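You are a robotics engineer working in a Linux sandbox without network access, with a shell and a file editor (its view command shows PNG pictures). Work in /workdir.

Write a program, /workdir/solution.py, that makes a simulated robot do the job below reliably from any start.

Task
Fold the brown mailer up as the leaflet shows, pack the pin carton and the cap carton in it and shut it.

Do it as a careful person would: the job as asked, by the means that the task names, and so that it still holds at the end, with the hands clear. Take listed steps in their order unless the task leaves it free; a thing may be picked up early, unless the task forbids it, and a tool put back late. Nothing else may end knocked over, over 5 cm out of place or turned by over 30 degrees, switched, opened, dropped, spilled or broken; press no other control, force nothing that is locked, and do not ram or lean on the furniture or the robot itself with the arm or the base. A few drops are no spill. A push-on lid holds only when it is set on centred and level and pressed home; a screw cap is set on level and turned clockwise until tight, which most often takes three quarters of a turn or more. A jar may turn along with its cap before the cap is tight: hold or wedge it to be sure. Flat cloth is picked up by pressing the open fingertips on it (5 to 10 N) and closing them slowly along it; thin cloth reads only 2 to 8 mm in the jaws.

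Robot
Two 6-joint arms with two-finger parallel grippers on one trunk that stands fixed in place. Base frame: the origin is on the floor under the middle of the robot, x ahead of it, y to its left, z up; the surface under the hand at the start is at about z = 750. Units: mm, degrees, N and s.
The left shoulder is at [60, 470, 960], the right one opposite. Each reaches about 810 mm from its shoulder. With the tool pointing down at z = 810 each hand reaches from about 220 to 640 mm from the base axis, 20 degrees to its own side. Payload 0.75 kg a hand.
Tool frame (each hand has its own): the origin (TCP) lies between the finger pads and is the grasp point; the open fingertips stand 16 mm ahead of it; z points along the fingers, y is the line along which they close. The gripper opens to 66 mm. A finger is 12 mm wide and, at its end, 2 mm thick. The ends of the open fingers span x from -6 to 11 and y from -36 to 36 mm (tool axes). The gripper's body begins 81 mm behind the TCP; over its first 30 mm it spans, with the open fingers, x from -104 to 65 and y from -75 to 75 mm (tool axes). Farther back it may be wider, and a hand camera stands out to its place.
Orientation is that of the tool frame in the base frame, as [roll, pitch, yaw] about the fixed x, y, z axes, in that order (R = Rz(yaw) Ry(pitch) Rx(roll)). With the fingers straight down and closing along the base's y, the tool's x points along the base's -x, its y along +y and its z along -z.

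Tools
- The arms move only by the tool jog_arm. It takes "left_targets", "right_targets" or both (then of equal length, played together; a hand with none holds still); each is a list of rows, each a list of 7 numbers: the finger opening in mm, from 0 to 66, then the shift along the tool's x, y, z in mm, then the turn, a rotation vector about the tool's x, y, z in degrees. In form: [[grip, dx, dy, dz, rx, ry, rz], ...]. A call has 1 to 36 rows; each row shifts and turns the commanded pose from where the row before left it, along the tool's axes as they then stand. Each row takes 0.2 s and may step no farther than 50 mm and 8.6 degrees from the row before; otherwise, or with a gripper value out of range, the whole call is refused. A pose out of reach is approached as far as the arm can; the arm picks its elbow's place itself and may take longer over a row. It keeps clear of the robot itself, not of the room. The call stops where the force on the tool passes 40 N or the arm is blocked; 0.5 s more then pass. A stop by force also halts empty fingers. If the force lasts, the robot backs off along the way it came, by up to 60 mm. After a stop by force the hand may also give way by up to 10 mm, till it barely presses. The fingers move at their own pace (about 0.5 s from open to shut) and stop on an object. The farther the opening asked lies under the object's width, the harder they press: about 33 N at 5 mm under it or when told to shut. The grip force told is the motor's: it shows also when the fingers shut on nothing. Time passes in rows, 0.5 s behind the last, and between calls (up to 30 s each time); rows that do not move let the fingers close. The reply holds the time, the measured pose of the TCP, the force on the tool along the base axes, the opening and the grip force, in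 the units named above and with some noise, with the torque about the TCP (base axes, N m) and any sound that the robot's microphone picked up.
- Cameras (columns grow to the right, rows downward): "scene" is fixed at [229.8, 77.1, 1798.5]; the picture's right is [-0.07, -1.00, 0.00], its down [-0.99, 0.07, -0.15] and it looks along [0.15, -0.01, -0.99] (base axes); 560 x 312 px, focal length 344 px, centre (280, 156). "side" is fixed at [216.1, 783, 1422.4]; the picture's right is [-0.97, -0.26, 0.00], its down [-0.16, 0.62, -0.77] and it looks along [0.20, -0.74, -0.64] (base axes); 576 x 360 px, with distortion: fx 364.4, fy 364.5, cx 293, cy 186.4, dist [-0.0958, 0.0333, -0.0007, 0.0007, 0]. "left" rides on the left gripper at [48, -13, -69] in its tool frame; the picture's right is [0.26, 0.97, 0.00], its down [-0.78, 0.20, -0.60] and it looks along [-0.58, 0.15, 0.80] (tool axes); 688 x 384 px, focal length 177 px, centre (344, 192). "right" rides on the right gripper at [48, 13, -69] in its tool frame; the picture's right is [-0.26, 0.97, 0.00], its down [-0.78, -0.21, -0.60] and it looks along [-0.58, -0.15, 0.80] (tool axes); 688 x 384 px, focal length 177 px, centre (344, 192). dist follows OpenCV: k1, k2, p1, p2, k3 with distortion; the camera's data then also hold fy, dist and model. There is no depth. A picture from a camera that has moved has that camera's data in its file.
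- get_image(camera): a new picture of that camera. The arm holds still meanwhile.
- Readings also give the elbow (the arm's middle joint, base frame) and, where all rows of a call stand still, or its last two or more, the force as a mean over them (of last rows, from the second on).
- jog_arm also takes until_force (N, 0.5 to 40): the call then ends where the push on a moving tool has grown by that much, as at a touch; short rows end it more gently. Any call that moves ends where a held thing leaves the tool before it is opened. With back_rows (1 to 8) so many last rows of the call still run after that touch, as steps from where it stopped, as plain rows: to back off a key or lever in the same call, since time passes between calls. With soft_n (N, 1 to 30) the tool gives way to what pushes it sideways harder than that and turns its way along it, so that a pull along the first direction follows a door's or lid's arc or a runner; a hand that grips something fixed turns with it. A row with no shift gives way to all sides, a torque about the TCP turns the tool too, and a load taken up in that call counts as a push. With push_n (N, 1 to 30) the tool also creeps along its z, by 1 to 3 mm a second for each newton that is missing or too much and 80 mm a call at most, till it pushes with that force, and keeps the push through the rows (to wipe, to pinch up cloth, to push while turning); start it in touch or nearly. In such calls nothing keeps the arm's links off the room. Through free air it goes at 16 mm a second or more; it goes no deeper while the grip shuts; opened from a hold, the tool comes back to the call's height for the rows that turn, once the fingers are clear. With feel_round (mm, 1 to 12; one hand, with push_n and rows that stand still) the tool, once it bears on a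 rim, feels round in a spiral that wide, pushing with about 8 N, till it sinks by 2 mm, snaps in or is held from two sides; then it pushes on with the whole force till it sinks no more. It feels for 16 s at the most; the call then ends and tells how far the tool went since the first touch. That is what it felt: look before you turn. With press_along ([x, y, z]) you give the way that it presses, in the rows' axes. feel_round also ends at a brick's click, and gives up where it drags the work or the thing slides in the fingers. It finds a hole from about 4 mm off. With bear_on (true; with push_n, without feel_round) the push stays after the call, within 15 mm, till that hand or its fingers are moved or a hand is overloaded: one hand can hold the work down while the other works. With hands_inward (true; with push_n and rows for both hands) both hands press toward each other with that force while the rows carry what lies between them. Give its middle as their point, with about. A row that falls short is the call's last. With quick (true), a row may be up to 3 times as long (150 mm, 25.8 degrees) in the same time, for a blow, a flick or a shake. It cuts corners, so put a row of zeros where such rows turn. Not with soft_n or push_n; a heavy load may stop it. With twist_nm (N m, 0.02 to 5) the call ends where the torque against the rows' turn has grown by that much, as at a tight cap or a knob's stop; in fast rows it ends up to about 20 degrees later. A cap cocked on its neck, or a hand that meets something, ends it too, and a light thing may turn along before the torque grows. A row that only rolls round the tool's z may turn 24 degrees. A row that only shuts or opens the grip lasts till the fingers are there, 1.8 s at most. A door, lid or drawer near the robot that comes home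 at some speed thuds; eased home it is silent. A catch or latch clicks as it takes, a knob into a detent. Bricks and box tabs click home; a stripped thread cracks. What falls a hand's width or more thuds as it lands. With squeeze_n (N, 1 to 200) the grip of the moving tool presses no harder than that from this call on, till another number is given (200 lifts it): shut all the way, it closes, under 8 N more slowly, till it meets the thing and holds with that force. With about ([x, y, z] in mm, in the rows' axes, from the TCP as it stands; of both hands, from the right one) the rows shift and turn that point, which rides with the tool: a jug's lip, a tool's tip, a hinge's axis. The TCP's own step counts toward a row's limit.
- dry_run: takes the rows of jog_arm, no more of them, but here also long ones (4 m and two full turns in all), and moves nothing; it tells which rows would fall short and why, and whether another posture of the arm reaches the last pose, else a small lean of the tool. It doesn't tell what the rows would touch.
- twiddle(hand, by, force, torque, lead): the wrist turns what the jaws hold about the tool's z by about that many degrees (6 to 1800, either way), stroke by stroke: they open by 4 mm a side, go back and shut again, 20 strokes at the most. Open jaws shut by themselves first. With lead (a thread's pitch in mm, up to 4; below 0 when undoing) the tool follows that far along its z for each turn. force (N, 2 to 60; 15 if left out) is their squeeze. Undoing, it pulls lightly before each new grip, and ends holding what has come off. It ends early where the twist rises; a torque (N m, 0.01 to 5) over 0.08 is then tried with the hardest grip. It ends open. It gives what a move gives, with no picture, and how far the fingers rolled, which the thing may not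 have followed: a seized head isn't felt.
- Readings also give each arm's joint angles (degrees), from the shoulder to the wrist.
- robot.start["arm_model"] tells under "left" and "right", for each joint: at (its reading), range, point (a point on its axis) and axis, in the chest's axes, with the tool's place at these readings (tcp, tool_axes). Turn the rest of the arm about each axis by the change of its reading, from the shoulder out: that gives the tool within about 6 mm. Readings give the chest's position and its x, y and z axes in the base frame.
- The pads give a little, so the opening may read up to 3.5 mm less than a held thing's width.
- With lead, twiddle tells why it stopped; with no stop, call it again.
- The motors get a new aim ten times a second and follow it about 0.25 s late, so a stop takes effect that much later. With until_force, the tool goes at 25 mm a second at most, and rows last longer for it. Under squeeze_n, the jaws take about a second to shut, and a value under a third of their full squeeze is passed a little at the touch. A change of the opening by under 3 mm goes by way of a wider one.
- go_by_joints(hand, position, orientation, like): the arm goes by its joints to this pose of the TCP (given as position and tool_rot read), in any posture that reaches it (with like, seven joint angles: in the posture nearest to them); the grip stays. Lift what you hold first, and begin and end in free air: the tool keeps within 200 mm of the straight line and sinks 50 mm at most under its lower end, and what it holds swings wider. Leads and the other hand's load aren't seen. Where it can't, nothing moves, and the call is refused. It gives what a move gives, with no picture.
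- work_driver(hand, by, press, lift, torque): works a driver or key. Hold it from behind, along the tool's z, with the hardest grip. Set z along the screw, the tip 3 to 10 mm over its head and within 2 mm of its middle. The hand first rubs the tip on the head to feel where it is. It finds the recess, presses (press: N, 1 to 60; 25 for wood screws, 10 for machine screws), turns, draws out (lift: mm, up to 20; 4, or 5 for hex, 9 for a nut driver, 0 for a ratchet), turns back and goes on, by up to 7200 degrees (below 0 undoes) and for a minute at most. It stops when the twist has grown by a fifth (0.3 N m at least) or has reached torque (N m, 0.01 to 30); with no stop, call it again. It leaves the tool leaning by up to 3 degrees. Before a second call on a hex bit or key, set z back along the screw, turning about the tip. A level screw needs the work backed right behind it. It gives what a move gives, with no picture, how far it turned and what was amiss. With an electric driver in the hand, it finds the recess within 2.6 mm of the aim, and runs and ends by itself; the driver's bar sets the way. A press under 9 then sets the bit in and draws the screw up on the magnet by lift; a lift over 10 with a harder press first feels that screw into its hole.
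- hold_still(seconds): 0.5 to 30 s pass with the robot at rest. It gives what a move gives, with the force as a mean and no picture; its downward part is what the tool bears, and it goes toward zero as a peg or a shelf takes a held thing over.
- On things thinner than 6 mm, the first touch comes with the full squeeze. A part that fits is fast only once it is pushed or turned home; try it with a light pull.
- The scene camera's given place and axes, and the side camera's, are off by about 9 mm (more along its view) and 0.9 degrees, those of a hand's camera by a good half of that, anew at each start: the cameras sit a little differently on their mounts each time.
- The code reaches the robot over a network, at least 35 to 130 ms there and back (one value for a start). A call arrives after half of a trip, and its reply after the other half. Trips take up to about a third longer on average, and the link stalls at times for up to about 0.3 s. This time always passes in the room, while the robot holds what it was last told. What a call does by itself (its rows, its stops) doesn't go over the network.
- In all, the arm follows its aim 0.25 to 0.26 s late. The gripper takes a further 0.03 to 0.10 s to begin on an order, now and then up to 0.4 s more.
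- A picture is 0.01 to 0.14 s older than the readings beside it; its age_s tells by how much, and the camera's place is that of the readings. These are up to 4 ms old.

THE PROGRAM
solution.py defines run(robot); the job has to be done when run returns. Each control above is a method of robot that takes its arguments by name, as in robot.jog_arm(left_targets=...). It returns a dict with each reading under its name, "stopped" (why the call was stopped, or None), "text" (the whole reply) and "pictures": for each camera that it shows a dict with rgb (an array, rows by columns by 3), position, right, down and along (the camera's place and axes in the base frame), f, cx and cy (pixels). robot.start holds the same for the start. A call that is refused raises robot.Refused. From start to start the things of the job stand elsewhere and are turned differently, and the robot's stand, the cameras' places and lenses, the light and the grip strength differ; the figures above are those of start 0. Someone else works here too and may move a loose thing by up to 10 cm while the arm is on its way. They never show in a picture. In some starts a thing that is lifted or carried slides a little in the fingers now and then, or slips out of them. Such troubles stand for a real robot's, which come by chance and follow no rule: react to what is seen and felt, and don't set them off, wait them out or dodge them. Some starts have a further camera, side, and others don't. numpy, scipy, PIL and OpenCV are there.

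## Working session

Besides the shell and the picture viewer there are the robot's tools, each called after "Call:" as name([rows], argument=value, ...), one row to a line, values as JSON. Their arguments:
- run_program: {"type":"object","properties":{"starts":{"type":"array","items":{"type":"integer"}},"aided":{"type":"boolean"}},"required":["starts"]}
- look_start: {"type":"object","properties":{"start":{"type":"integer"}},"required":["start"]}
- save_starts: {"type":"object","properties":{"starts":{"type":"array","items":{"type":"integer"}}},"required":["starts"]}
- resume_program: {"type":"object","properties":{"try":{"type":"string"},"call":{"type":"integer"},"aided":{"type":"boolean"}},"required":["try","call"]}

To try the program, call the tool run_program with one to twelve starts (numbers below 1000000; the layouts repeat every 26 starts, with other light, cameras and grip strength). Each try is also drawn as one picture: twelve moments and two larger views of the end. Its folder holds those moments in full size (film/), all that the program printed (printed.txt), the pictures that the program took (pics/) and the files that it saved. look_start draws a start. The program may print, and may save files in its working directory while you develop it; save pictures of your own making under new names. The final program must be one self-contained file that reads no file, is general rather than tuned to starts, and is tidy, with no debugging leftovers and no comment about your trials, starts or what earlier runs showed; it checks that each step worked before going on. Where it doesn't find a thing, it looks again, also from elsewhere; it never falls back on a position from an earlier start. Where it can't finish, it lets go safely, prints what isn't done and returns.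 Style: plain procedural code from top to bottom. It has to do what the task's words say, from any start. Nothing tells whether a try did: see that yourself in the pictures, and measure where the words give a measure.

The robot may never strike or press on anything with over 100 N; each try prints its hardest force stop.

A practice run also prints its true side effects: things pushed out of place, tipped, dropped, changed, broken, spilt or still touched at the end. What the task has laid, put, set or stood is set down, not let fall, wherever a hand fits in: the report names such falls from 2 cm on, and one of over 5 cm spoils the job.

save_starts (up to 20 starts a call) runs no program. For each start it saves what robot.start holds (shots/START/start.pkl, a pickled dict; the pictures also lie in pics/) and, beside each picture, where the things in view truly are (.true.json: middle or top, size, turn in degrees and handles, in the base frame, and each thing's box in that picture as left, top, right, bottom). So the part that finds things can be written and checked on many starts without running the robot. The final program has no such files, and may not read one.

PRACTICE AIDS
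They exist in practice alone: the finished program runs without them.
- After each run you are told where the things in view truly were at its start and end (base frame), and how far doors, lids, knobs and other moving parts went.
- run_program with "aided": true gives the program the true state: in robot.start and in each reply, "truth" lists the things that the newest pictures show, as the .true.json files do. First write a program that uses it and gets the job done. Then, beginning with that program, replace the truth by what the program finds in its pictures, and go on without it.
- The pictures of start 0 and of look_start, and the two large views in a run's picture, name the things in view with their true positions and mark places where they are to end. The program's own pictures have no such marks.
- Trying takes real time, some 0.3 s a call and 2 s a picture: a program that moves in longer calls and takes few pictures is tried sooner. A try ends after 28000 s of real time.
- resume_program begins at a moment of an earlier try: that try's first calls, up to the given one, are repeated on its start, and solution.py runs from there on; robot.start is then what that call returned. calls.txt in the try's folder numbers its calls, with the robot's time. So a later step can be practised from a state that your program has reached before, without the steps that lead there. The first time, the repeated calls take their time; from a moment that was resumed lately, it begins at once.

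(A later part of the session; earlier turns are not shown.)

```bash
cd /workdir; cat src/d_pack.py src/e_shut.py src/f_main.py
```

```text
# ---------------------------------------------------------------- the cartons

CARTONS = {'left': ('pin carton', 'blue', (80.0, 54.0, 17.0)), 'right': ('cap carton', 'orange', (66.0, 46.0, 18.0))}
SWEPT = ((230, 520, 265), (340, 410, 360), (200, 555, 215), (200, 650, 135))        # x from, x to and |y| of where the work passes low


def find_carton(view, hand, near, span, cell, yaws, lift=0.0):
    """Search a picture for a carton's top, a coloured frame round a white label; gives (x, y, yaw) and a score."""
    _, colour, (length, width, height) = CARTONS[hand]
    half, reach = int(56 / cell), (np.array(span) / cell).astype(int)
    plan = plan_view(view, view[colour], height + lift, cell, near, half + reach)
    plan = cv2.morphologyEx(plan, cv2.MORPH_TOPHAT, cv2.getStructuringElement(cv2.MORPH_ELLIPSE, (int(27 / cell) | 1,) * 2))
    x, y = np.mgrid[-half:half + 1, -half:half + 1] * cell
    blur = max(cell, 0.6 * np.linalg.norm(camera_of(view, [*near[:2], 0])[1]) / view['lens'][0])
    best = (-1.0, None)
    for yaw in yaws:
        along, across = (np.abs(x * way[0] + y * way[1]) for way in (heading(yaw), heading(yaw + 90)))
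        top, label = (np.clip(0.5 + np.minimum(share * length / 2 - along, share * width / 2 - across) / blur / 2.5, 0, 1)
                      for share in (1.0, 0.78))
        frame = (top - label - (top - label).mean()).astype(np.float32)
        power = cv2.matchTemplate(plan ** 2, np.ones_like(frame), cv2.TM_CCORR)
        scores = cv2.matchTemplate(plan, frame, cv2.TM_CCORR) / np.sqrt((power + 0.002 * frame.size) * (frame ** 2).sum())
        row, column = np.unravel_index(np.argmax(scores), scores.shape)
        if scores[row, column] > best[0]:
            best = (scores[row, column], np.array([near[0] + cell * (row - reach[0]), near[1] + cell * (column - reach[1]), yaw]))
    return best[1], best[0]


def seek_carton(hand):
    """Where a carton lies on the table, seen from above or else by a hand's camera."""
    for camera in ('scene', hand, OTHER[hand]):
        if camera in SIDE:
            jump(camera, to_box((400, 270 * SIDE[camera], TABLE + 280)), box_axes().T @ own(camera, 90, 0, 90), grip=66)
        place, score = find_carton(take(camera), hand, (440, 0), (240, 590), 3.0, range(0, 180, 6)); tell('seek %s %.2f' % (f0(place), score))
        if camera in SIDE:
            rest(camera)
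        if score > (0.55 if camera in SIDE else 0.42):
            return place
    raise Trouble('the %s is not to be seen' % CARTONS[hand][0])


def sight_carton(hand, near):
    """A close look with the hand's own camera at a carton on the table."""
    view = take(hand)
    place = find_carton(view, hand, near, (120, 120), 3.0, near[2] + np.arange(-90, 90, 6))[0]
    place, score = find_carton(view, hand, place, (7, 7), 1.0, place[2] + np.arange(-6, 7, 1.5)); tell('sight %s %.2f' % (f0(place - near), score))
    require(score > 0.5, 'the %s is not under the hand' % CARTONS[hand][0])
    return place


def grasp_axes(yaw, tilt):
    """Fingers closing across a carton whose length lies along yaw; the camera is at that end and the body leans away from it."""
    return turn([0, 0, yaw]) @ turn([0, -tilt, 0]) @ tilted(0, 0, 0)


def over(place, height, tilt, grip=None):
    """The waypoint of a hand that grasps a carton at place = (x, y, yaw) of the base frame."""
    return way(to_box((*place[:2], TABLE + height)), box_axes().T @ grasp_axes(place[2], tilt), grip)


def clear_of_box(point, rotation):
    """Whether the gripper, its fingertips at a point of the base frame, keeps off the box and its upright lid."""
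    outline = np.vstack([GRIPPER, (GRIPPER + np.roll(GRIPPER, 2, 0)) / 2, [(-110, 0, -138), (3, 36, 16), (3, -36, 16)]])
    a, b, z = np.array([to_box(point + rotation @ (each - fingertip(0, 0))) for each in outline]).T
    walls = (np.abs(a) < 58) & (np.abs(b) < 95) & (z < 68)
    lid = (np.abs(a - 52) < 28) & (np.abs(b) < 140) & (z < 225)
    return angle('back wall') < 30 or not (walls | lid).any()


def graspable(hand, place, tilt):
    poses = [(np.array([*place[:2], TABLE + height]), grasp_axes(place[2], tilt)) for height in (5, 80)]
    return all(within_reach(hand, *pose) and clear_of_box(*pose) for pose in poses)


def holding(hand):
    return abs(opening(hand) - CARTONS[hand][2][1]) < 6


def pick(hand, place, tilt):
    """Grasp the carton that lies at place and lift it a little."""
    jump(hand, *over(place, 85, tilt)[:2], grip=66)
    for height, slip in ((30, 20), (6, 8)):
        seen = sight_carton(hand, place)
        require(np.linalg.norm(seen - place) < slip, 'the %s has moved' % CARTONS[hand][0])
        place = seen
        move(hand, [over(place, height, tilt)], pace=0.4 * height + 4)
    require(lag(hand)[2] < 6, 'a finger came down on the %s' % CARTONS[hand][0])
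    move(hand, [way(grip=CARTONS[hand][2][1] - 6), way(), way(), way()], pace=10); tell('grasp', hand)
    require(holding(hand), 'the %s is not in the fingers' % CARTONS[hand][0])
    STATE[hand]['holds'] = 'carton'
    move(hand, [over(place, 21, tilt)], pace=8); tell('lift', hand)


def in_the_way(hand, place, margin):
    length, width, _ = CARTONS[hand][2]
    for along, across in np.mgrid[-0.5:0.6:0.5, -0.5:0.6:0.5].reshape(2, -1).T:
        x, y, _ = to_base((along * length, across * width, 0), place)
        spot = tuple(float(v) for v in to_box((x, y, TABLE))[:2])
        if (any(near - margin < x < far + margin and abs(y) < wide + margin for near, far, wide in SWEPT)
                or any(cv2.pointPolygonTest(np.array(each, np.float32), spot, True) > -margin for each in OUTLINES.values())):
            return True
    return False


def park(hand, place):
    """Carry a carton, low over the table, to where it is out of the hands' way and lies well for packing.

    The table may end on the left, and cables lie on the right, so it goes little farther out than it was."""
    side = SIDE[hand]
    widest = np.clip(place[1] + 25, 268, 390) if hand == 'left' else 345
    spots = [np.array([x, side * y, side * yaw]) for x in range(470, 590, 15) for y in np.arange(widest, 245, -15) for yaw in (40, 15, 90)]
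    spots.sort(key=lambda spot: np.linalg.norm(spot[:2] - place[:2]) + 3 * max(0, spot[0] - 500))
    for spot in [each for each in spots if graspable(hand, each, 12) and not in_the_way(hand, each, 9)][:6]:
        for tilt in (12, -12, 0, 24, -24, 34, -34):
            for swivel in (spot[2] - place[2] + 90) % 180 - np.array([90, 270, -90]):
                for yaw in (place[2], place[2] + 180):
                    route = np.linspace([*place[:2], yaw], [*spot[:2], yaw + swivel], 13)
                    if abs(swivel) < 140 and all(graspable(hand, each, tilt) for each in route):
                        pick(hand, route[0], tilt)
                        move(hand, [over(each, 21, tilt) for each in route[3::3]], pace=14)
                        require(holding(hand), 'the %s slipped out of the fingers' % CARTONS[hand][0])
                        move(hand, [over(route[-1], 5.5, tilt)], pace=4); tell('parked', hand)
                        STATE[hand]['holds'] = None
                        move(hand, [way(grip=66), way(), way(), over(route[-1], 85, tilt)], pace=15)
                        rest(hand)
                        return
    raise Trouble('the %s lies out of reach' % CARTONS[hand][0])


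def clear_carton(hand):
    """See that a carton lies out of the way of the folding."""
    locate()
    place = seek_carton(hand)
    if in_the_way(hand, place, 3):
        park(hand, place)
        require(not in_the_way(hand, seek_carton(hand), -5), 'it does not lie where it was put')


def packed(view, hand):
    """Where a carton lies in the box, in the mailer's frame; None if it is not in it."""
    place, score = find_carton(view, hand, STATE['box'], (45, 75), 1.5, STATE['box'][2] + np.arange(-90, 90, 6), CARD); tell('packed %s %.2f' % (f0(to_box((*place[:2], TABLE))), score))
    point = to_box((*place[:2], TABLE))
    return point if score > 0.5 and abs(point[0]) < 30 and abs(point[1]) < 60 else None


def look_inside(hand):
    jump(hand, (-45, 130 * SIDE[hand], 170), own(hand, 120, 38, 110), grip=66)
    return take(hand)


def stow(hand, lift):
    """Carry the held carton over the side wall and set it down on its half of the floor, or lift mm higher."""
    side, width = SIDE[hand], CARTONS[hand][2][1]
    rotation = grasp_axes(0, 12)
    b = side * (54.5 - width / 2)
    move(hand, [way((np.clip(where(hand)[0], 10, 130), side * 295, 24), rotation), way((10, side * 190, 24))], pace=16)
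    check_place()
    move(hand, [way((0, side * 160, 80), rotation), way((0, b + side * 3, 80))], pace=20); tell('above', hand)
    require(holding(hand), 'the %s slipped out of the fingers' % CARTONS[hand][0])
    tip = where(hand)
    place, score = find_carton(take(hand), hand, to_base(tip), (30, 8), 1.5, STATE['box'][2] + np.arange(-9, 10, 3), tip[2] - 6)
    a = 1 + (np.clip(tip[0] - to_box((*place[:2], TABLE))[0], -22, 16) if score > 0.4 else 0); tell('held %.1f %.2f' % (a, score))
    move(hand, [way((a, b + side * 3, 26 + lift)), way((a, b, 14 + lift)), way((a, b, 7.5 + lift))], pace=6); tell('down', hand)
    require(lag(hand)[2] < 9, 'the %s caught on something' % CARTONS[hand][0])
    STATE[hand]['holds'] = None
    move(hand, [way(grip=width + 4), way(), way()], pace=6); tell('open', hand)
    move(hand, [way((a, b, 32 + lift))], pace=6)
    move(hand, [way((-5, b + side * 3, 90)), way((-30, side * 150, 130))], pace=20); tell('out', hand)


def pack(hand):
    for each in SIDE:
        free_hand(each)
    locate()
    if np.abs((STATE['box'] - HOME) / (20, 20, 7)).max() > 1:
        clamp_front_wall('left' if STATE['box'][1] > 0 else 'right', 88)
        for each in SIDE:
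            free_hand(each)
    locate(hand)
    view = look_inside(hand)
    if packed(view, hand) is None:
        other = packed(view, OTHER[hand])
        rest(hand)
        for _ in range(2):
            place = seek_carton(hand)
            place[2] = SIDE[hand] * ((SIDE[hand] * place[2] + 50) % 180 - 50)
            if graspable(hand, place, 12):
                break
            park(hand, place)
        pick(hand, place, 12)
        stow(hand, 18 if other is not None and SIDE[hand] * other[1] > -16 else 0)
        locate(hand)
        require(packed(look_inside(hand), hand) is not None, 'it is not seen in the box')
    rest(hand)

# ---------------------------------------------------------------- the lid

def clamp_side_wall(hand):
    """Pinch a finished side wall from the front and press it down."""
    side = SIDE[hand]
    rotation = turn([side * 3, 0, 0]) @ tilted(180, 40)
    point = np.array([-4, side * 85, 41])
    free_hand(OTHER[hand])
    locate()
    jump(hand, point - 120 * rotation[:, 2] + [0, side * 70, 0], rotation, grip=34)
    check_place()
    move(hand, [way(point - 100 * rotation[:, 2], rotation), way(point)], pace=18)
    move(hand, [way(grip=16), way(grip=0), way(), way()], pace=10)
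    require(5 < opening(hand) < 15, 'the side wall is not in the fingers')
    STATE[hand]['holds'] = 'side wall'
    press_down(hand, 15)


def fold_tuck(hand):
    """Pinch the tuck flap's end from the side and roll the wrist."""
    side, start = SIDE[hand], int(angle('tuck flap'))

    def at(degrees, grip, out=0):
        point, rotation = handle('tuck flap', (243, 55 * side), -108 * side, {**STATE['angles'], 'tuck flap': degrees}, side)
        return way(point - out * rotation[:, 2] + 2 * UP, rotation, grip)

    jump(hand, *at(start, 56, 130)[:2], grip=56)
    move(hand, [at(start, 56 if start < 30 else 36)], pace=20)
    move(hand, [at(start, 12), at(start, 0), way(), way()], pace=10); tell('pinch', hand)
    move(hand, [at(each, 0) for each in np.linspace(start, 125, 25)], pace=9); tell('125', hand)
    pause(6)
    move(hand, [at(each, 0) for each in range(120, 74, -5)] + [at(75, 24), way(), at(75, 24, 40), at(75, 24, 130)], pace=14); tell('tuck', hand)
    STATE['angles']['tuck flap'] = 72


def fold_wing(hand):
    """The front finger of the open hand sweeps the wing round; then the hand closes over wing and lid, like a peg."""
    side = SIDE[hand]
    rotation = own(hand, 90, 72, 90)
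    front = 1 if rotation[0, 1] < 0 else -1

    def at(a, b, grip=66):
        return way((a, side * b, 112), rotation, grip)

    jump(hand, (86, 215 * side, 130), rotation, front, 66)
    move(hand, [at(86, 110)], front, pace=20)
    move(hand, [at(40, 108), at(10, 102)], front, pace=6); tell('forward', hand, front)
    move(hand, [at(5, 90), at(8, 75), at(18, 58, 60), at(28, 47, 45)], front, pace=5); tell('round', hand, front)
    move(hand, [at(38, 47, 19), way()], front, pace=4); tell('peg', hand, front)
    pause(8)
    move(hand, [at(24, 52, 50), at(16, 75, 60), at(16, 100, 60), at(16, 200, 60)], front, pace=10); tell('wing', hand, front)
    STATE['angles'].update({hand + ' wing': 88, 'back wall': 88, 'lid': 0})


def fold_flaps(hand):
    """Fold the wing on this hand's side, and the tuck flap if it still stands up."""
    flaps = [one_of('tuck flap', 0, 25, 50, 72), one_of(hand + ' wing', 0, 15, 40, 65, 88)]
    clamp_side_wall(OTHER[hand])
    locate(hand, flaps)
    if angle('tuck flap') < 55:
        fold_tuck(hand)
    if angle(hand + ' wing') < 75:
        fold_wing(hand)
    locate(hand, flaps)
    require(angle('tuck flap') > 55 and angle(hand + ' wing') > 75, 'they spring back too far')


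def pin_ridge(hand):
    """Press the shut fingers across the top of a side wall, at its front end, where the wing comes last."""
    side = SIDE[hand]
    rotation = own(hand, 90, 64, 90)
    jump(hand, (-39, side * 170, 115), rotation, grip=0)
    check_place()
    move(hand, [way((-39, side * 100, 82), rotation), way((-39, side * 69, 78))], pace=15)
    move(hand, [way((-39, side * 69, 65)), way(push=-12 * UP)], pace=3); tell('ridge', hand)


def lid_slope():
    """How far the lid has come down: 0 is upright, 90 is shut."""
    return angle('back wall') + angle('lid') - 90


def straddle(slope, tuck, spare=0, out=0):
    """The waypoint at which one of the right hand's fingertips lies on the lid and the other on the tuck flap."""
    angles = {**STATE['angles'], 'lid': slope + 90 - angle('back wall'), 'tuck flap': tuck}
    rear, front = (on_panel(panel, (a, -25), angles) for panel, a in (('lid', 178), ('tuck flap', 242)))
    lean = np.degrees(np.arctan2(rear[2] - front[2], rear[0] - front[0]))
    rotation = turn([0, -lean, 0]) @ own('right', 90, np.interp(slope, [5, 54], [55, 0]), 90)
    return way((rear + front) / 2 - out * rotation[:, 2], rotation, min(66, np.linalg.norm(rear - front) + spare))


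def steer_lid(stages):
    """Lead the straddled lid and tuck flap through pairs of angles, making up for how far the hand trails."""
    lead = np.zeros(3)
    for slope, tuck in stages:
        if slope > lid_slope() - 4:
            point, rotation, grip, _ = straddle(slope, tuck)
            move('right', [way(point + lead, rotation, grip)], pace=5); tell('%d %d %s' % (slope, tuck, f0(where('right') - point)), 'right')
            require(where('right')[2] - point[2] < 14, 'the lid caught on the box')
            lead = np.clip(lead + 0.8 * (point - where('right')), -10, 10)
            STATE['angles'].update({'back wall': 91, 'lid': slope - 1, 'tuck flap': tuck})


def lower_lid():
    """Bring the lid down with the tuck flap bent under it, so that flap and wings go inside."""
    held = lid_slope() < 28
    if held:
        pin_ridge('left')
        locate('right', here=True)
    point, rotation, grip, _ = straddle(lid_slope(), angle('tuck flap'), 20, 110)
    jump('right', point, rotation, grip=grip)
    move('right', [straddle(lid_slope(), angle('tuck flap'), 20)], pace=15); tell('round', 'right')
    steer_lid([(4, 80), (14, 94), (24, 104), (30, 109), (34, 112)])
    if held:
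        tell('holder', 'left')
        move('left', [way(push=np.zeros(3)), way((-42, 76, 74)), way((-42, 170, 110))], pace=10)
    locate('left')
    steer_lid([(40, 116), (47, 118), (55, 119), (63, 119), (69, 117), (72, 116)])
    locate('left', here=True)
    rest('left')


def press_lid():
    """Press the lid home with the rear finger of the open hand."""
    rotation = own('right', 90, 0, 90)
    rear = 1 if rotation[0, 1] > 0 else -1

    def at(slope, lean, grip, rise=0, push=None):
        angles = {**STATE['angles'], 'lid': slope + 90 - angle('back wall')}
        return way(on_panel('lid', (178, -14), angles) + rise * UP, turn([0, -lean, 0]) @ rotation, grip, push)

    if where('right')[2] > 130:
        jump('right', *at(lid_slope(), 0, 66, 70)[:2], rear, 66)
    move('right', [at(max(77, lid_slope()), 12, 54), at(84, 0, 66)], rear, pace=4); tell('82', 'right', rear)
    move('right', [at(90, -5, 66, 0, -7 * UP)], rear, pace=3); tell('90', 'right', rear)
    pause(8)
    move('right', [way(push=np.zeros(3)), way(where('right', rear) + 20 * UP)], rear, pace=3)
    move('right', [way(where('right', rear) + 120 * UP)], rear); tell('end')


def shut_lid():
    stands = [[{'lid': lid, 'tuck flap': tuck} for lid in (0, 15, 30, 42, 52) for tuck in (60, 73)]
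              + [{'lid': lid, 'tuck flap': tuck} for lid, tuck in ((66, 102), (78, 97), (90, 90))]]
    for hand in SIDE:
        free_hand(hand)
    locate('right', stands)
    if lid_slope() < 61:
        lower_lid()
    if lid_slope() < 85:
        press_lid()
        locate('right', stands)
    require(lid_slope() >= 85, 'it does not stay shut')

# ---------------------------------------------------------------- the job

def back_off():
    """Set down or let go of whatever the hands hold, and take them away."""
    for hand in SIDE:
        try:
            if STATE[hand]['holds'] == 'carton' and holding(hand):
                tip = where(hand)
                if abs(tip[1]) < 170 and tip[2] > 30:
                    move(hand, [way((tip[0], tip[1], 85)), way((0, 190 * SIDE[hand], 85))])
                move(hand, [way((*where(hand)[:2], 6))], pace=8)
            if where(hand)[2] < 190:
                release(hand)
                move(hand, [way(where(hand) + (0, 40 * SIDE[hand], 40))])
        except Trouble as trouble:
            print('The %s hand could not draw back: %s' % (hand, trouble))
        STATE[hand]['holds'] = None
    try:
        for hand in SIDE:
            rest(hand)
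        take_aim()
    except Trouble as trouble:
        print('The hands could not go to rest: %s' % trouble)


def attempt(title, step, *arguments):
    """Try a step a few times; each step begins by looking at how things stand and ends by checking its result."""
    for _ in range(4):
        try:
            step(*arguments)
            return True
        except Trouble as trouble:
            print('Trying to %s: %s' % (title, trouble)); tell()
            back_off()
    return False


def find_blank():
    calibrate()
    STATE['first x'] = STATE['box'][0]


STEPS = [('find the blank', find_blank),
         ('move the pin carton aside', clear_carton, 'left'),
         ('move the cap carton aside', clear_carton, 'right'),
         ('raise the back wall', raise_back_wall),
         ('raise the front wall', raise_front_wall),
         ('fold in the right ears', fold_ears, 'right'),
         ('fold in the left ears', fold_ears, 'left'),
         ('roll the left side wall over', roll_side_wall, 'left'),
         ('roll the right side wall over', roll_side_wall, 'right'),
         ('pack the pin carton', pack, 'left'),
         ('pack the cap carton', pack, 'right'),
         ('fold the tuck flap and the left wing', fold_flaps, 'left'),
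         ('fold the right wing', fold_flaps, 'right'),
         ('shut the lid', shut_lid)]


def run(robot):
    wake(robot)
    for number, step in enumerate(STEPS):
        if not attempt(*step):
            print('Not done: ' + '; '.join(each[0] for each in STEPS[number:]))
            return
    back_off()
    print('The mailer is folded, packed and shut.')
```

```bash
cd /workdir; cat src/b_see.py src/z_dev.py
```

```text
# ---------------------------------------------------------------- the mailer's shape
# Its frame: the origin under the middle of the floor, a towards the lid, b to the left, z up.

CARD = 2.6
OUTLINES = {
    'floor': [(-51.5, -88.2), (51.5, -88.2), (51.5, 88.2), (-51.5, 88.2)],
    'front wall': [(-51.5, 84.8), (-110.4, 84.8), (-110.4, 9), (-104, 7), (-100.5, 0), (-104, -7), (-110.4, -9),
                   (-110.4, -84.8), (-51.5, -84.8)],
    'back wall': [(51.5, -84.8), (110.4, -84.8), (110.4, 84.8), (51.5, 84.8)],
    'lid': [(110.4, -76.9), (210, -76.9), (210, 76.9), (110.4, 76.9)],
    'tuck flap': [(210, -73), (247, -73), (258, -68), (263, -57), (263, 57), (258, 68), (247, 73), (210, 73)],
}
HINGES = {'front wall': ('floor', 0, -51.5), 'back wall': ('floor', 0, 51.5), 'lid': ('back wall', 0, 110.4),
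          'tuck flap': ('lid', 0, 210.0)}                 # parent, the axis across the crease, the crease's place
SIDE_PARTS = {
    'wing': ('lid', 76.9, [(114, 76.9), (203, 76.9), (203, 81), (186, 126), (160, 126), (140, 116), (124, 101), (114, 84)]),
    'back ear': ('back wall', 84.8, [(54.5, 84.8), (108.5, 84.8), (107, 104), (92, 130.6), (58, 130.6), (54.5, 126)]),
    'front ear': ('front wall', 84.8, [(-54.5, 84.8), (-108.5, 84.8), (-107, 104), (-92, 130.6), (-58, 130.6), (-54.5, 126)]),
    'outer wall': ('floor', 88.2, [(-51.5, 88.2), (51.5, 88.2), (51.5, 147.3), (-51.5, 147.3)]),
    'wall top': ('outer wall', 147.3, [(-48.5, 147.3), (48.5, 147.3), (48.5, 154), (-48.5, 154)]),
    'inner wall': ('wall top', 154.0, [(-48.5, 154), (48.5, 154), (46.3, 210), (10, 210), (9, 212.4),
                                       (-9, 212.4), (-10, 210), (-46.3, 210)]),
}
for _side, _sign in SIDE.items():
    for _name, (_parent, _crease, _outline) in SIDE_PARTS.items():
        OUTLINES[_side + ' ' + _name] = [(a, _sign * b) for a, b in _outline]
        HINGES[_side + ' ' + _name] = (_side + ' ' + _parent if _parent in SIDE_PARTS else _parent, 1, _sign * _crease)


def edge_samples(outline):
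    """Points along both rims of a panel, and the rim's direction at each."""
    corners = np.array(outline, float)
    points, directions = [], []
    for first, second in zip(corners, np.roll(corners, -1, 0)):
        length = np.linalg.norm(second - first)
        count = max(1, int(length / 4))
        for share in (np.arange(count) + 0.5) / count:
            for z in (0, CARD):
                points.append([*(first + share * (second - first)), z])
                directions.append([*((second - first) / length), 0])
    return np.array(points), np.array(directions)


SAMPLES = {name: edge_samples(outline) for name, outline in OUTLINES.items()}


def panel_poses(angles):
    poses = {'floor': (np.eye(3), np.zeros(3))}
    for name, (parent, across, crease) in HINGES.items():
        angle = np.radians(angles.get(name, 0.0)) * np.sign(crease)
        fold = np.eye(3)
        fold[across, across] = fold[2, 2] = np.cos(angle)
        fold[2, across], fold[across, 2] = np.sin(angle), -np.sin(angle)
        pivot = np.array([0, 0, CARD / 2])
        pivot[across] = crease
        rotation, origin = poses[parent]
        poses[name] = (rotation @ fold, origin + rotation @ (pivot - fold @ pivot))
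    return poses


def rim_points(angles, along=0.0):
    poses = panel_poses(angles)
    return np.vstack([(points + along * directions) @ poses[name][0].T + poses[name][1]
                      for name, (points, directions) in SAMPLES.items()])


# ---------------------------------------------------------------- seeing

def take(name):
    """A picture: brown is about 1 on card and 0 on the table, clear is 0 where the black robot hides the view."""
    return prepare(name, STATE['robot'].get_image(camera=name)['pictures'][name])


def prepare(name, picture):
    rgb, lens = picture['rgb'], (picture['f'], picture['cx'] - 0.5, picture['cy'] - 0.5)
    if 'dist' in picture:
        given, wanted = (np.array([[lens[0], 0, lens[1]], [0, f, lens[2]], [0, 0, 1]]) for f in (picture['fy'], lens[0]))
        rgb = cv2.undistort(rgb, given, np.array(picture['dist']), None, wanted)
    smooth = cv2.GaussianBlur(rgb.astype(np.float32), (0, 0), 0.7) + 6
    warmth = np.log(smooth[..., 0] / smooth[..., 2])
    redness = np.log(smooth[..., 0] / smooth[..., 1])
    light = smooth.max(2)
    counts, edges = np.histogram(warmth[light > 80], np.arange(-0.4, 1.2, 0.02))
    counts = np.convolve(counts, [1, 2, 3, 2, 1], 'same')
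    grey = edges[np.argmax(np.sqrt(counts[:-18] * (counts[18:] + 0.002 * counts.max())) * (counts[:-18] + 1) ** 0.1)] + 0.01
    table = (np.abs(warmth - grey) < 0.04) & (light > 80)
    brown = (warmth - grey) / 0.36
    daylight = np.percentile(light[table], 70)
    clear = light > np.where(brown > 0.7, 0.22, 0.5) * daylight
    view = dict(name=name, brown=brown, clear=clear.astype(np.float32), lens=lens,
                blue=np.clip((grey - warmth) / 0.6, 0, 1) * (light > 50),
                orange=np.clip((redness - np.median(redness[table]) - 0.03) / 0.35, 0, 1) * (light > 0.58 * daylight),
                axes=np.stack([picture['right'], picture['down'], picture['along']], 1), place=np.array(picture['position']))
    if name in SIDE:
        place, axes = STATE[name]['camera']
        rotation = view['axes'] @ axes.T
        view['joints'] = inverse(name, view['place'] - rotation @ place, Rotation.from_matrix(rotation).as_matrix())
    elif 'scene' in STATE:
        view['axes'], view['place'] = STATE['scene']
    return view


def camera_of(view, box, offsets=None, mount=None):
    """The camera's axes, place and lens in the frame of a mailer that lies at box = (x, y, yaw)."""
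    axes, place = view['axes'], view['place']
    if view['name'] in SIDE:
        arm = STATE[view['name']]
        mount = arm['mount'] if mount is None else mount
        position, rotation = forward(view['name'], view['joints'] + (arm['offsets'] if offsets is None else offsets))[:2]
        axes, place = rotation @ arm['camera'][1] @ turn(mount[3:]), position + rotation @ (arm['camera'][0] + mount[:3])
    back = turn([0, 0, -box[2]])
    return back @ axes, back @ (place - [box[0], box[1], TABLE]), view['lens']


def nudged(camera, by):
    return turn(by[3:6]) @ camera[0], camera[1] + by[:3], camera[2]


def project(camera, points):
    axes, place, (focal, column, row) = camera
    seen = (points - place) @ axes
    return np.array([column, row]) + focal * seen[..., :2] / np.maximum(seen[..., 2:], 8), seen[..., 2]


def sample(image, pixels):
    return map_coordinates(image, [pixels[..., 1], pixels[..., 0]], order=1)


def silhouette(camera, angles, shape):
    poses = panel_poses(angles)
    mask = np.zeros(shape, np.uint8)
    for name, outline in OUTLINES.items():
        corners = np.array(outline, float)
        rim = np.vstack([np.linspace(a, b, 4, endpoint=False) for a, b in zip(corners, np.roll(corners, -1, 0))])
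        for z in (0, CARD / 2, CARD):
            pixels = project(camera, np.c_[rim, np.full(len(rim), z)] @ poses[name][0].T + poses[name][1])[0]
            cv2.fillPoly(mask, [np.round(np.clip(pixels, -4000, 4000) * 8).astype(np.int32)], 1, shift=3)
    return mask.astype(np.float32)


def rim_matches(view, camera, angles, reach):
    """Pair the model's outline with the nearest card-to-table edges of the picture, within reach pixels."""
    pixels, depth = project(camera, rim_points(angles))
    tangent = project(camera, rim_points(angles, 1.0))[0] - pixels
    normal = tangent[:, ::-1] * [1, -1] / (np.linalg.norm(tangent, axis=1, keepdims=True) + 1e-9)
    mask = silhouette(camera, angles, view['brown'].shape)
    step = sample(mask, pixels - 1.6 * normal) - sample(mask, pixels + 1.6 * normal)
    normal *= np.where(step < 0, -1, 1)[:, None]
    outer = np.nonzero((np.abs(step) > 0.6) & (depth > 20) & (sample(mask, pixels + 5 * normal) < 0.3)
                       & (sample(mask, pixels - 4 * normal) > 0.7))[0]
    span = np.arange(-reach - 3, reach + 5)
    lines = pixels[outer, None] + span[None, :, None] * normal[outer, None]
    brown, clear = sample(view['brown'], lines), sample(view['clear'], lines) > 0.9
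    k = np.arange(3, len(span) - 4)
    edge = ((brown[:, k] >= 0.5) & (brown[:, k + 1] < 0.5) & (brown[:, k - 2] > 0.65) & (brown[:, k - 2] < 1.7)
            & (brown[:, k + 3] < 0.4) & clear[:, k - 2] & clear[:, k] & clear[:, k + 1] & clear[:, k + 3])
    offset = span[k] + (brown[:, k] - 0.5) / np.maximum(brown[:, k] - brown[:, k + 1], 1e-6)
    nearest = np.argmin(np.where(edge, np.abs(offset), 1e9), 1)
    rows = np.arange(len(outer))
    found = edge[rows, nearest]
    index = outer[found]
    visible = clear[:, reach] & clear[:, reach + 6]
    return index, normal[index], pixels[index] + offset[rows, nearest][found, None] * normal[index], outer[visible]


def misses(camera, points, matches):
    index, normal, pixels = matches[:3]
    return ((project(camera, points[index])[0] - pixels) * normal).sum(1)


def fit_outline(views, model, spread, reaches=(30, 22, 16, 11, 8, 6, 4, 3, 3)):
    """Adjust the parameters of model(x) -> (cameras, angles), each within about its spread, to the pictures' edges."""
    spread = np.array(spread, float)
    x = np.zeros(len(spread))
    for reach in reaches:
        cameras, angles = model(x * spread)
        matches = [rim_matches(view, camera, angles, reach) for view, camera in zip(views, cameras)]

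        def errors(trial):
            cameras, angles = model(trial * spread)
            points = rim_points(angles)
            return np.concatenate([misses(camera, points, each) for camera, each in zip(cameras, matches)])

        error = errors(x)
        slopes = np.stack([(errors(x + 0.01 * unit) - error) * 100 for unit in np.eye(len(x))], 1)
        step, scale = np.zeros(len(x)), max(1.0, reach / 4)
        for _ in range(4):
            weights = 1 / (1 + ((error + slopes @ step) / scale) ** 2) / (3 * scale) ** 2
            information = slopes.T @ (slopes * weights[:, None]) + np.eye(len(x))
            step = -np.linalg.solve(information, slopes.T @ (weights * error) + x)
        x = x + step
    share = len(error) / max(40, sum(len(each[3]) for each in matches))
    return x * spread, share, matches


def plan_view(view, image, height, cell, centre, half):
    """An image laid out on a level plane of the base frame, half cells each way: rows run along x, columns along y."""
    x, y = np.mgrid[-half[0]:half[0] + 1, -half[1]:half[1] + 1] * cell + np.reshape(centre[:2], (2, 1, 1))
    pixels, depth = project(camera_of(view, np.zeros(3)), np.stack([x, y, np.full(x.shape, height)], -1))
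    return (sample(image, pixels) * (depth > 20)).astype(np.float32)


def card_votes(view):
    return np.where((view['brown'] > 0.5) & (view['brown'] < 2.2), 1.0, -1.0) * view['clear']


def find_mailer(view, near, span, yaws):
    """Search a picture for the mailer, folded as it is thought to be, within span mm; gives (x, y, yaw) and a score."""
    reach = int(span / 4)
    plan = plan_view(view, card_votes(view), 0, 4.0, near, (85 + reach, 85 + reach))
    eye = camera_of(view, [*near[:2], 0])[1]
    poses = panel_poses(STATE['angles'])
    best = (-1e9, None)
    for yaw in yaws:
        shape = np.zeros((171, 171), np.float32)
        for name, outline in OUTLINES.items():
            corners = (np.c_[outline, np.full(len(outline), CARD / 2)] @ poses[name][0].T + poses[name][1]) @ turn([0, 0, yaw]).T
            shadow = eye[:2] + (corners[:, :2] - eye[:2]) * eye[2] / (eye[2] - corners[:, 2:])
            cv2.fillPoly(shape, [np.round((shadow[:, ::-1] / 4 + 85) * 8).astype(np.int32)], 1, shift=3)
        scores = cv2.matchTemplate(plan, 1.5 * shape - 0.5 * cv2.dilate(shape, np.ones((11, 11))), cv2.TM_CCORR) / shape.sum()
        row, column = np.unravel_index(np.argmax(scores), scores.shape)
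        if scores[row, column] > best[0]:
            best = (scores[row, column], np.array([near[0] + 4.0 * (row - reach), near[1] + 4.0 * (column - reach), yaw]))
    return best[1], best[0]


def sight_blank(view):
    """The flat blank's place as one picture gives it, that picture's edge matches and its camera; None if it is not seen well."""
    box, score = find_mailer(view, (370, 0), 260, range(-66, 67, 3))
    camera = camera_of(view, box)
    _, share, matches = fit_outline([view], lambda x: ([nudged(camera, x)], {}), [15, 15, 12, 4, 4, 4],
                                       (40, 30, 22, 16, 11, 8, 6, 4, 3, 3) if view['name'] in SIDE else (6, 4, 3, 2))
    return (box, matches[0]) if score > 0.2 and share > 0.65 and len(matches[0][0]) > 100 else None


def calibrate_scene(view):
    """Correct the fixed camera's pose by the blank, whose place the hands' cameras have given."""
    camera = camera_of(view, STATE['box'])
    by, share, _ = fit_outline([view], lambda x: ([nudged(camera, x)], {}), [9, 9, 14, 0.9, 0.9, 0.9], (16, 12, 8, 6, 4, 3, 2, 2))
    axes, place, _ = nudged(camera, by)
    if share > 0.7:
        STATE['scene'] = (box_axes() @ axes, to_base(place))
    return share > 0.7


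def overlap(views, box, angles):
    return sum((card_votes(view) * silhouette(camera_of(view, box), angles, view['brown'].shape)).sum() for view in views)


def fit_mailer(views, spreads):
    """Refine the mailer's place and the named fold angles; gives the share of its outline that was found."""
    box, angles, count = STATE['box'], STATE['angles'], len(views)

    def model(x):
        cameras = [nudged(camera_of(view, box + x[:3]), np.r_[x[3 + 3 * k:6 + 3 * k], 0, 0, 0]) for k, view in enumerate(views)]
        return cameras, {**angles, **{name: angles.get(name, 0) + by for name, by in zip(spreads, x[3 + 3 * count:])}}

    x, share, _ = fit_outline(views, model, [10, 10, 5] + [0.8] * 3 * count + list(spreads.values()), (9, 7, 5, 4, 3, 2, 2))
    STATE.update(box=box + x[:3], angles=model(x)[1])
    return share


def solve_calibration(sightings):
    """Fit the blank's place and each arm's joint offsets and camera mount; gives each picture's mean miss."""
    spread = np.array([100, 100, 30] + [1.5, 1, 1, 4, 2, 3, 5, 5, 5, 0.6, 0.6, 0.6] * 2, float)
    start = np.r_[np.median([box for _, box, _ in sightings], 0), np.zeros(24)]
    points = rim_points({})

    def errors(x):
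        own = {'left': x[3:15], 'right': x[15:]}
        return [misses(camera_of(view, x[:3], own[view['name']][:6], own[view['name']][6:]), points, matches)
                for view, _, matches in sightings]

    x = least_squares(lambda x: np.concatenate([each / 8 for each in errors(x)] + [(x - start) / spread]), start, x_scale=spread).x
    STATE['box'] = x[:3]
    STATE['left'].update(offsets=x[3:9], mount=x[9:15])
    STATE['right'].update(offsets=x[15:21], mount=x[21:])
    return [np.abs(each).mean() for each in errors(x)]


def calibrate():
    """Look at the flat blank from several postures of each arm, to learn where it lies and how arms and cameras misread."""
    postures = [((-60, 30, 130), 0, 0, 180), ((-30, 150, 75), 90, 45, 180), ((-30, 40, 100), 135, 35, 180),
                ((0, 120, 105), 0, 0, 90), ((0, 100, 85), 90, 40, 90)]
    take_aim()
    for hand in SIDE:
        rest(hand)
    guess = (sight_blank(take('scene')) or [np.array([350.0, 0, 0])])[0]
    sightings = []
    for hand, side in SIDE.items():
        for (a, b, z), towards, lean, camera in postures:
            STATE['box'] = np.array([np.clip(guess[0], 330, 400), side * np.clip(side * guess[1], -20, 45), 0])
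            jump(hand, (a, side * b, z), own(hand, towards, lean, camera), grip=66)
            view = take(hand)
            sighting = sight_blank(view)
            if sighting:
                sightings.append((view, *sighting))
                guess = sighting[0]
        rest(hand)
    while True:
        require(all(sum(view['name'] == hand for view, _, _ in sightings) >= 4 for hand in SIDE), 'the blank was not seen well enough')
        miss = solve_calibration(sightings)
        tell('cal %s %s' % (f0(miss, 1), f0(STATE['box'], 1)))
        if max(miss) < 1.5:
            break
        del sightings[int(np.argmax(miss))]
    STATE.pop('scene', None)
    require(calibrate_scene(take('scene')), 'the fixed camera does not show the blank where the hands saw it')


def angle(name):
    return STATE['angles'].get(name, 0.0)


def choose(views, choices):
    """Of several sets of fold angles, adopt the one whose outline covers the card in the pictures best."""
    STATE['angles'] = max(({**STATE['angles'], **choice} for choice in choices), key=lambda each: overlap(views, STATE['box'], each))


def locate(hand=None, unsure=(), here=False):
    """Find the mailer anew, from above and with one hand's camera; unsure lists, for doubtful folds, how they may stand.

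    Gives how far, in mm, it was from where it was thought to be."""
    if hand and not here:
        jump(hand, (10, 225 * SIDE[hand], 200), own(hand, 90, 50, 90), grip=66)
    views = [take(name) for name in ('scene', hand) if name]
    before = STATE['box']
    for choices in unsure:
        choose(views, choices)
    angles = STATE['angles']
    found = find_mailer(views[0], before, 132, before[2] + np.arange(-45, 46, 3))[0]
    moved = overlap(views[:1], found, angles) > 1.05 * overlap(views[:1], before, angles)
    fits = []
    for box in [before] + [found] * int(moved):
        STATE.update(box=box, angles=angles)
        spreads = {name: 4 for name in ('back wall', 'front wall') if angle(name) > 20}
        if angle('back wall') > 20:
            spreads.update({name: 3 for name in ('lid', 'tuck flap', 'left wing', 'right wing')})
        for _ in range(2 if unsure else 1):
            for choices in unsure:
                choose(views, choices)
                spreads.update({name: 10 for name in choices[0] if name in spreads})
            share = fit_mailer(views, spreads)
        fits.append((share, STATE['box'], STATE['angles']))
    share, STATE['box'], STATE['angles'] = max(fits, key=lambda fit: fit[0])
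    report(views, share)
    require(share > 0.45, 'the mailer is not seen as it should be')
    return np.linalg.norm((STATE['box'] - before) * [1, 1, 2])


def one_of(name, *angles):
    return [{name: each} for each in angles]


def check_place():
    """A last look before a hand comes down on the mailer."""
    require(locate() < 20, 'the mailer has moved')

# ================= development only
import pickle, glob
np.set_printoptions(suppress=True, precision=1, linewidth=150)
import builtins
say = builtins.print
def logprint(*a):
    with open('log.txt', 'a') as f: say(*a, file=f)
DEV = dict(n=0, log=[], truth={})
class Proxy:
    def __init__(s, r): s.r = r; s.start = r.start; s.Refused = r.Refused
    def __getattr__(s, k):
        def call(**kw):
            r = getattr(s.r, k)(**kw); DEV['n'] += 1
            DEV['truth'] = {t['name']: t for t in r.get('truth', [])} or DEV['truth']
            if k == 'get_image':
                pickle.dump((r, {a: b for a, b in STATE.items() if a not in ('robot', 'reply')}), open('p%d_%s.pkl' % (DEV['n'], kw['camera']), 'wb'))
            else:
                snd = [l[:200] for l in r['text'].split('\n') if any(w in l.lower() for w in ('sound', 'heard', 'short', 'reach', 'clear of'))]
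                if snd: print('   #', DEV['n'], *snd)
                DEV['log'].append((DEV['n'], k, {h: dict(STATE[h]) for h in SIDE}, {a: b for a, b in r.items() if a not in ('pictures', 'text')}))
            return r
        return call
SH = {'left':'L','right':'R','front':'f','back':'b','outer':'out','inner':'in','wall':'','ear':'e','top':'top','lid':'lid','wing':'w','tuck':'tuck','flap':''}
def f0(v, n=0): return '(' + ' '.join('%.*f' % (n, x) for x in v) + ')'
def parts():
    o = []; s = ''
    for n, t in DEV['truth'].items():
        if 'now' in t and abs(t['now']) > 1 and not any(w in n for w in DEV.get('hide', ())): o.append(''.join(SH[w] for w in n.split()[2:]) + '=%d' % round(t['now']))
        elif n == 'brown mailer':
            q = to_box(t['centre']); s = '[%d %d %d y%d%s] ' % (round(q[0]), round(q[1]), round(q[2]), round(t['yaw'] + 90 - STATE['box'][2]), ' t%d' % t['tilt'] if t['tilt'] > 1 else '')
    return s + ' '.join(sorted(o))
def felt(hand): return box_axes().T @ np.array(STATE['reply'][hand + '_ft_force'])
def tell(tag='', h=None, finger=0):
    s = '%d %s' % (DEV['n'], tag)
    if h:
        p, R = STATE[h]['goal']; g = to_box(p + R @ fingertip(finger, STATE[h]['grip'])); w = where(h, finger)
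        s += ' %s%s e%s F%s' % (h[0], f0(w), f0(w - g, 1), f0(felt(h)))
        if STATE[h]['grip'] < STATE['reply'][h + '_grip_width'] - 1: s += ' g%.1f' % STATE['reply'][h + '_grip_width']
    print(s, parts())
def ang(n): return DEV['truth'].get('brown mailer '+n,{}).get('now',-999)
def pic(c, tag=''):
    STATE['robot'].get_image(camera=c); tell('pic ' + c + ' ' + tag)
def mark(name):
    pickle.dump(({a: b for a, b in STATE.items() if a not in ('robot', 'reply')}, DEV['n']), open('mark_%s.pkl' % name, 'wb')); print('== mark', name, 'call', DEV['n'])
def rundir(run):
    r = str(run).split('.'); return glob.glob('/workdir/runs/%03d_' % int(r[0]) + ('start' + r[1] if r[1:] else '*'))[0]
def resume(robot, run, name):
    st, DEV['n'] = pickle.load(open(rundir(run) + '/mark_%s.pkl' % name, 'rb'))
    STATE.update(st); STATE.update(robot=Proxy(robot), reply=robot.start); DEV['truth'] = {t['name']: t for t in robot.start.get('truth', [])}
def begin(robot):
    wake(Proxy(robot)); DEV['truth'] = {t['name']: t for t in robot.start.get('truth', [])}
def run(robot):
    globals()['print'] = logprint
    try: trial(robot)
    except Trouble as e: say('TROUBLE', e); tell()
    finally: pickle.dump(DEV['log'], open('log.pkl', 'wb'))
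def dry(hand, point, R, grip, finger):
    R = box_axes() @ R; p = to_base(point) - R @ fingertip(finger, grip); p0, R0 = read_pose(hand)
    r = STATE['robot'].r.dry_run(**{hand + '_targets': [[float(grip), *map(float, R0.T @ (p - p0)), *map(float, turn_of(R0.T @ R))]]})
    return r['text']
def retruth(off=(2,0)):
    t = DEV['truth']['brown mailer']; STATE['box'] = np.array([t['centre'][0]+off[0], t['centre'][1]+off[1], t['yaw']+90.])
def DEVHOOK(*a): pass
def resume_pic(robot, run, n):
    st = pickle.load(open(glob.glob(rundir(run) + '/p%d_*.pkl' % n)[0], 'rb'))[1]; DEV['n'] = n
    STATE.update(st); STATE.update(robot=Proxy(robot), reply=robot.start); DEV['truth'] = {t['name']: t for t in robot.start.get('truth', [])}

def true_carton(hand):
    t = DEV['truth'][CARTONS[hand][0]]; return to_box(t['centre'])[:2], t['yaw'] - STATE['box'][2]
def cartons(): print('  ', *['%s%s y%d t%d' % (n[:3], f0(to_box(t['centre'])), t['yaw'] - STATE['box'][2], t['tilt']) for n, t in DEV['truth'].items() if 'carton' in n])

def report(views, share):
    s = 'LOC %s %s sh%.2f' % ('+'.join(v['name'][0] for v in views), f0(STATE['box'], 1), share)
    s += ' {' + ' '.join(''.join(SH[w] for w in n.split()) + '=%d' % round(a) for n, a in sorted(STATE['angles'].items()) if abs(a) > 2 and (len(views) > 1 or n.split()[0] not in SIDE)) + '}'
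    tell(s)
def chain(robot, first=0, last=99, tries=4):
    import time
    t0 = time.time()
    for k, (title, step, *args) in enumerate(STEPS[first:last], first):
        n = 0
        for n in range(tries):
            try: step(*args); break
            except Trouble as e: print('!! %s: %s' % (title, e)); tell(); DEV.setdefault('fails', []).append('%d:%s' % (k, str(e)[:50])); back_off()
        else:
            print('GAVE UP', k, title); break
        mark('s%d' % k)
    else:
        if last >= len(STEPS): back_off()
    say('SUMMARY step', k, 't', STATE['reply']['t'], 'real', int(time.time() - t0), DEV.get('fails', ''), parts())
```

```bash
cd /workdir; ls runs | tail -30; cat lg; nproc
```

```text
056_start5
057_start5
058_start5
059_start5
060_start1
060_start10
060_start17
060_start22
061_start1
061_start22
062_start1
062_start10
062_start13
062_start17
062_start20
062_start22
062_start3
062_start7
064_start10
064_start101
064_start102
064_start106
064_start109
064_start116
064_start119
064_start13
064_start17
064_start20
064_start22
064_start7
#!/bin/bash
# lg run.start from-mark to-mark [hide-regex]
d=$(ls -d /workdir/runs/$(printf %03d ${1%.*})_start${1#*.})
awk -v a="== mark s$2 " -v b="== mark s$3 " -v f=$2 'BEGIN{p=(f<0)} index($0,b){p=0} p{print} index($0,a){p=1}' $d/log.txt | sed -E "s/ ?\b(${4:-XXX})=-?[0-9]+//g" | cut -c1-${W:-175}
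2
```

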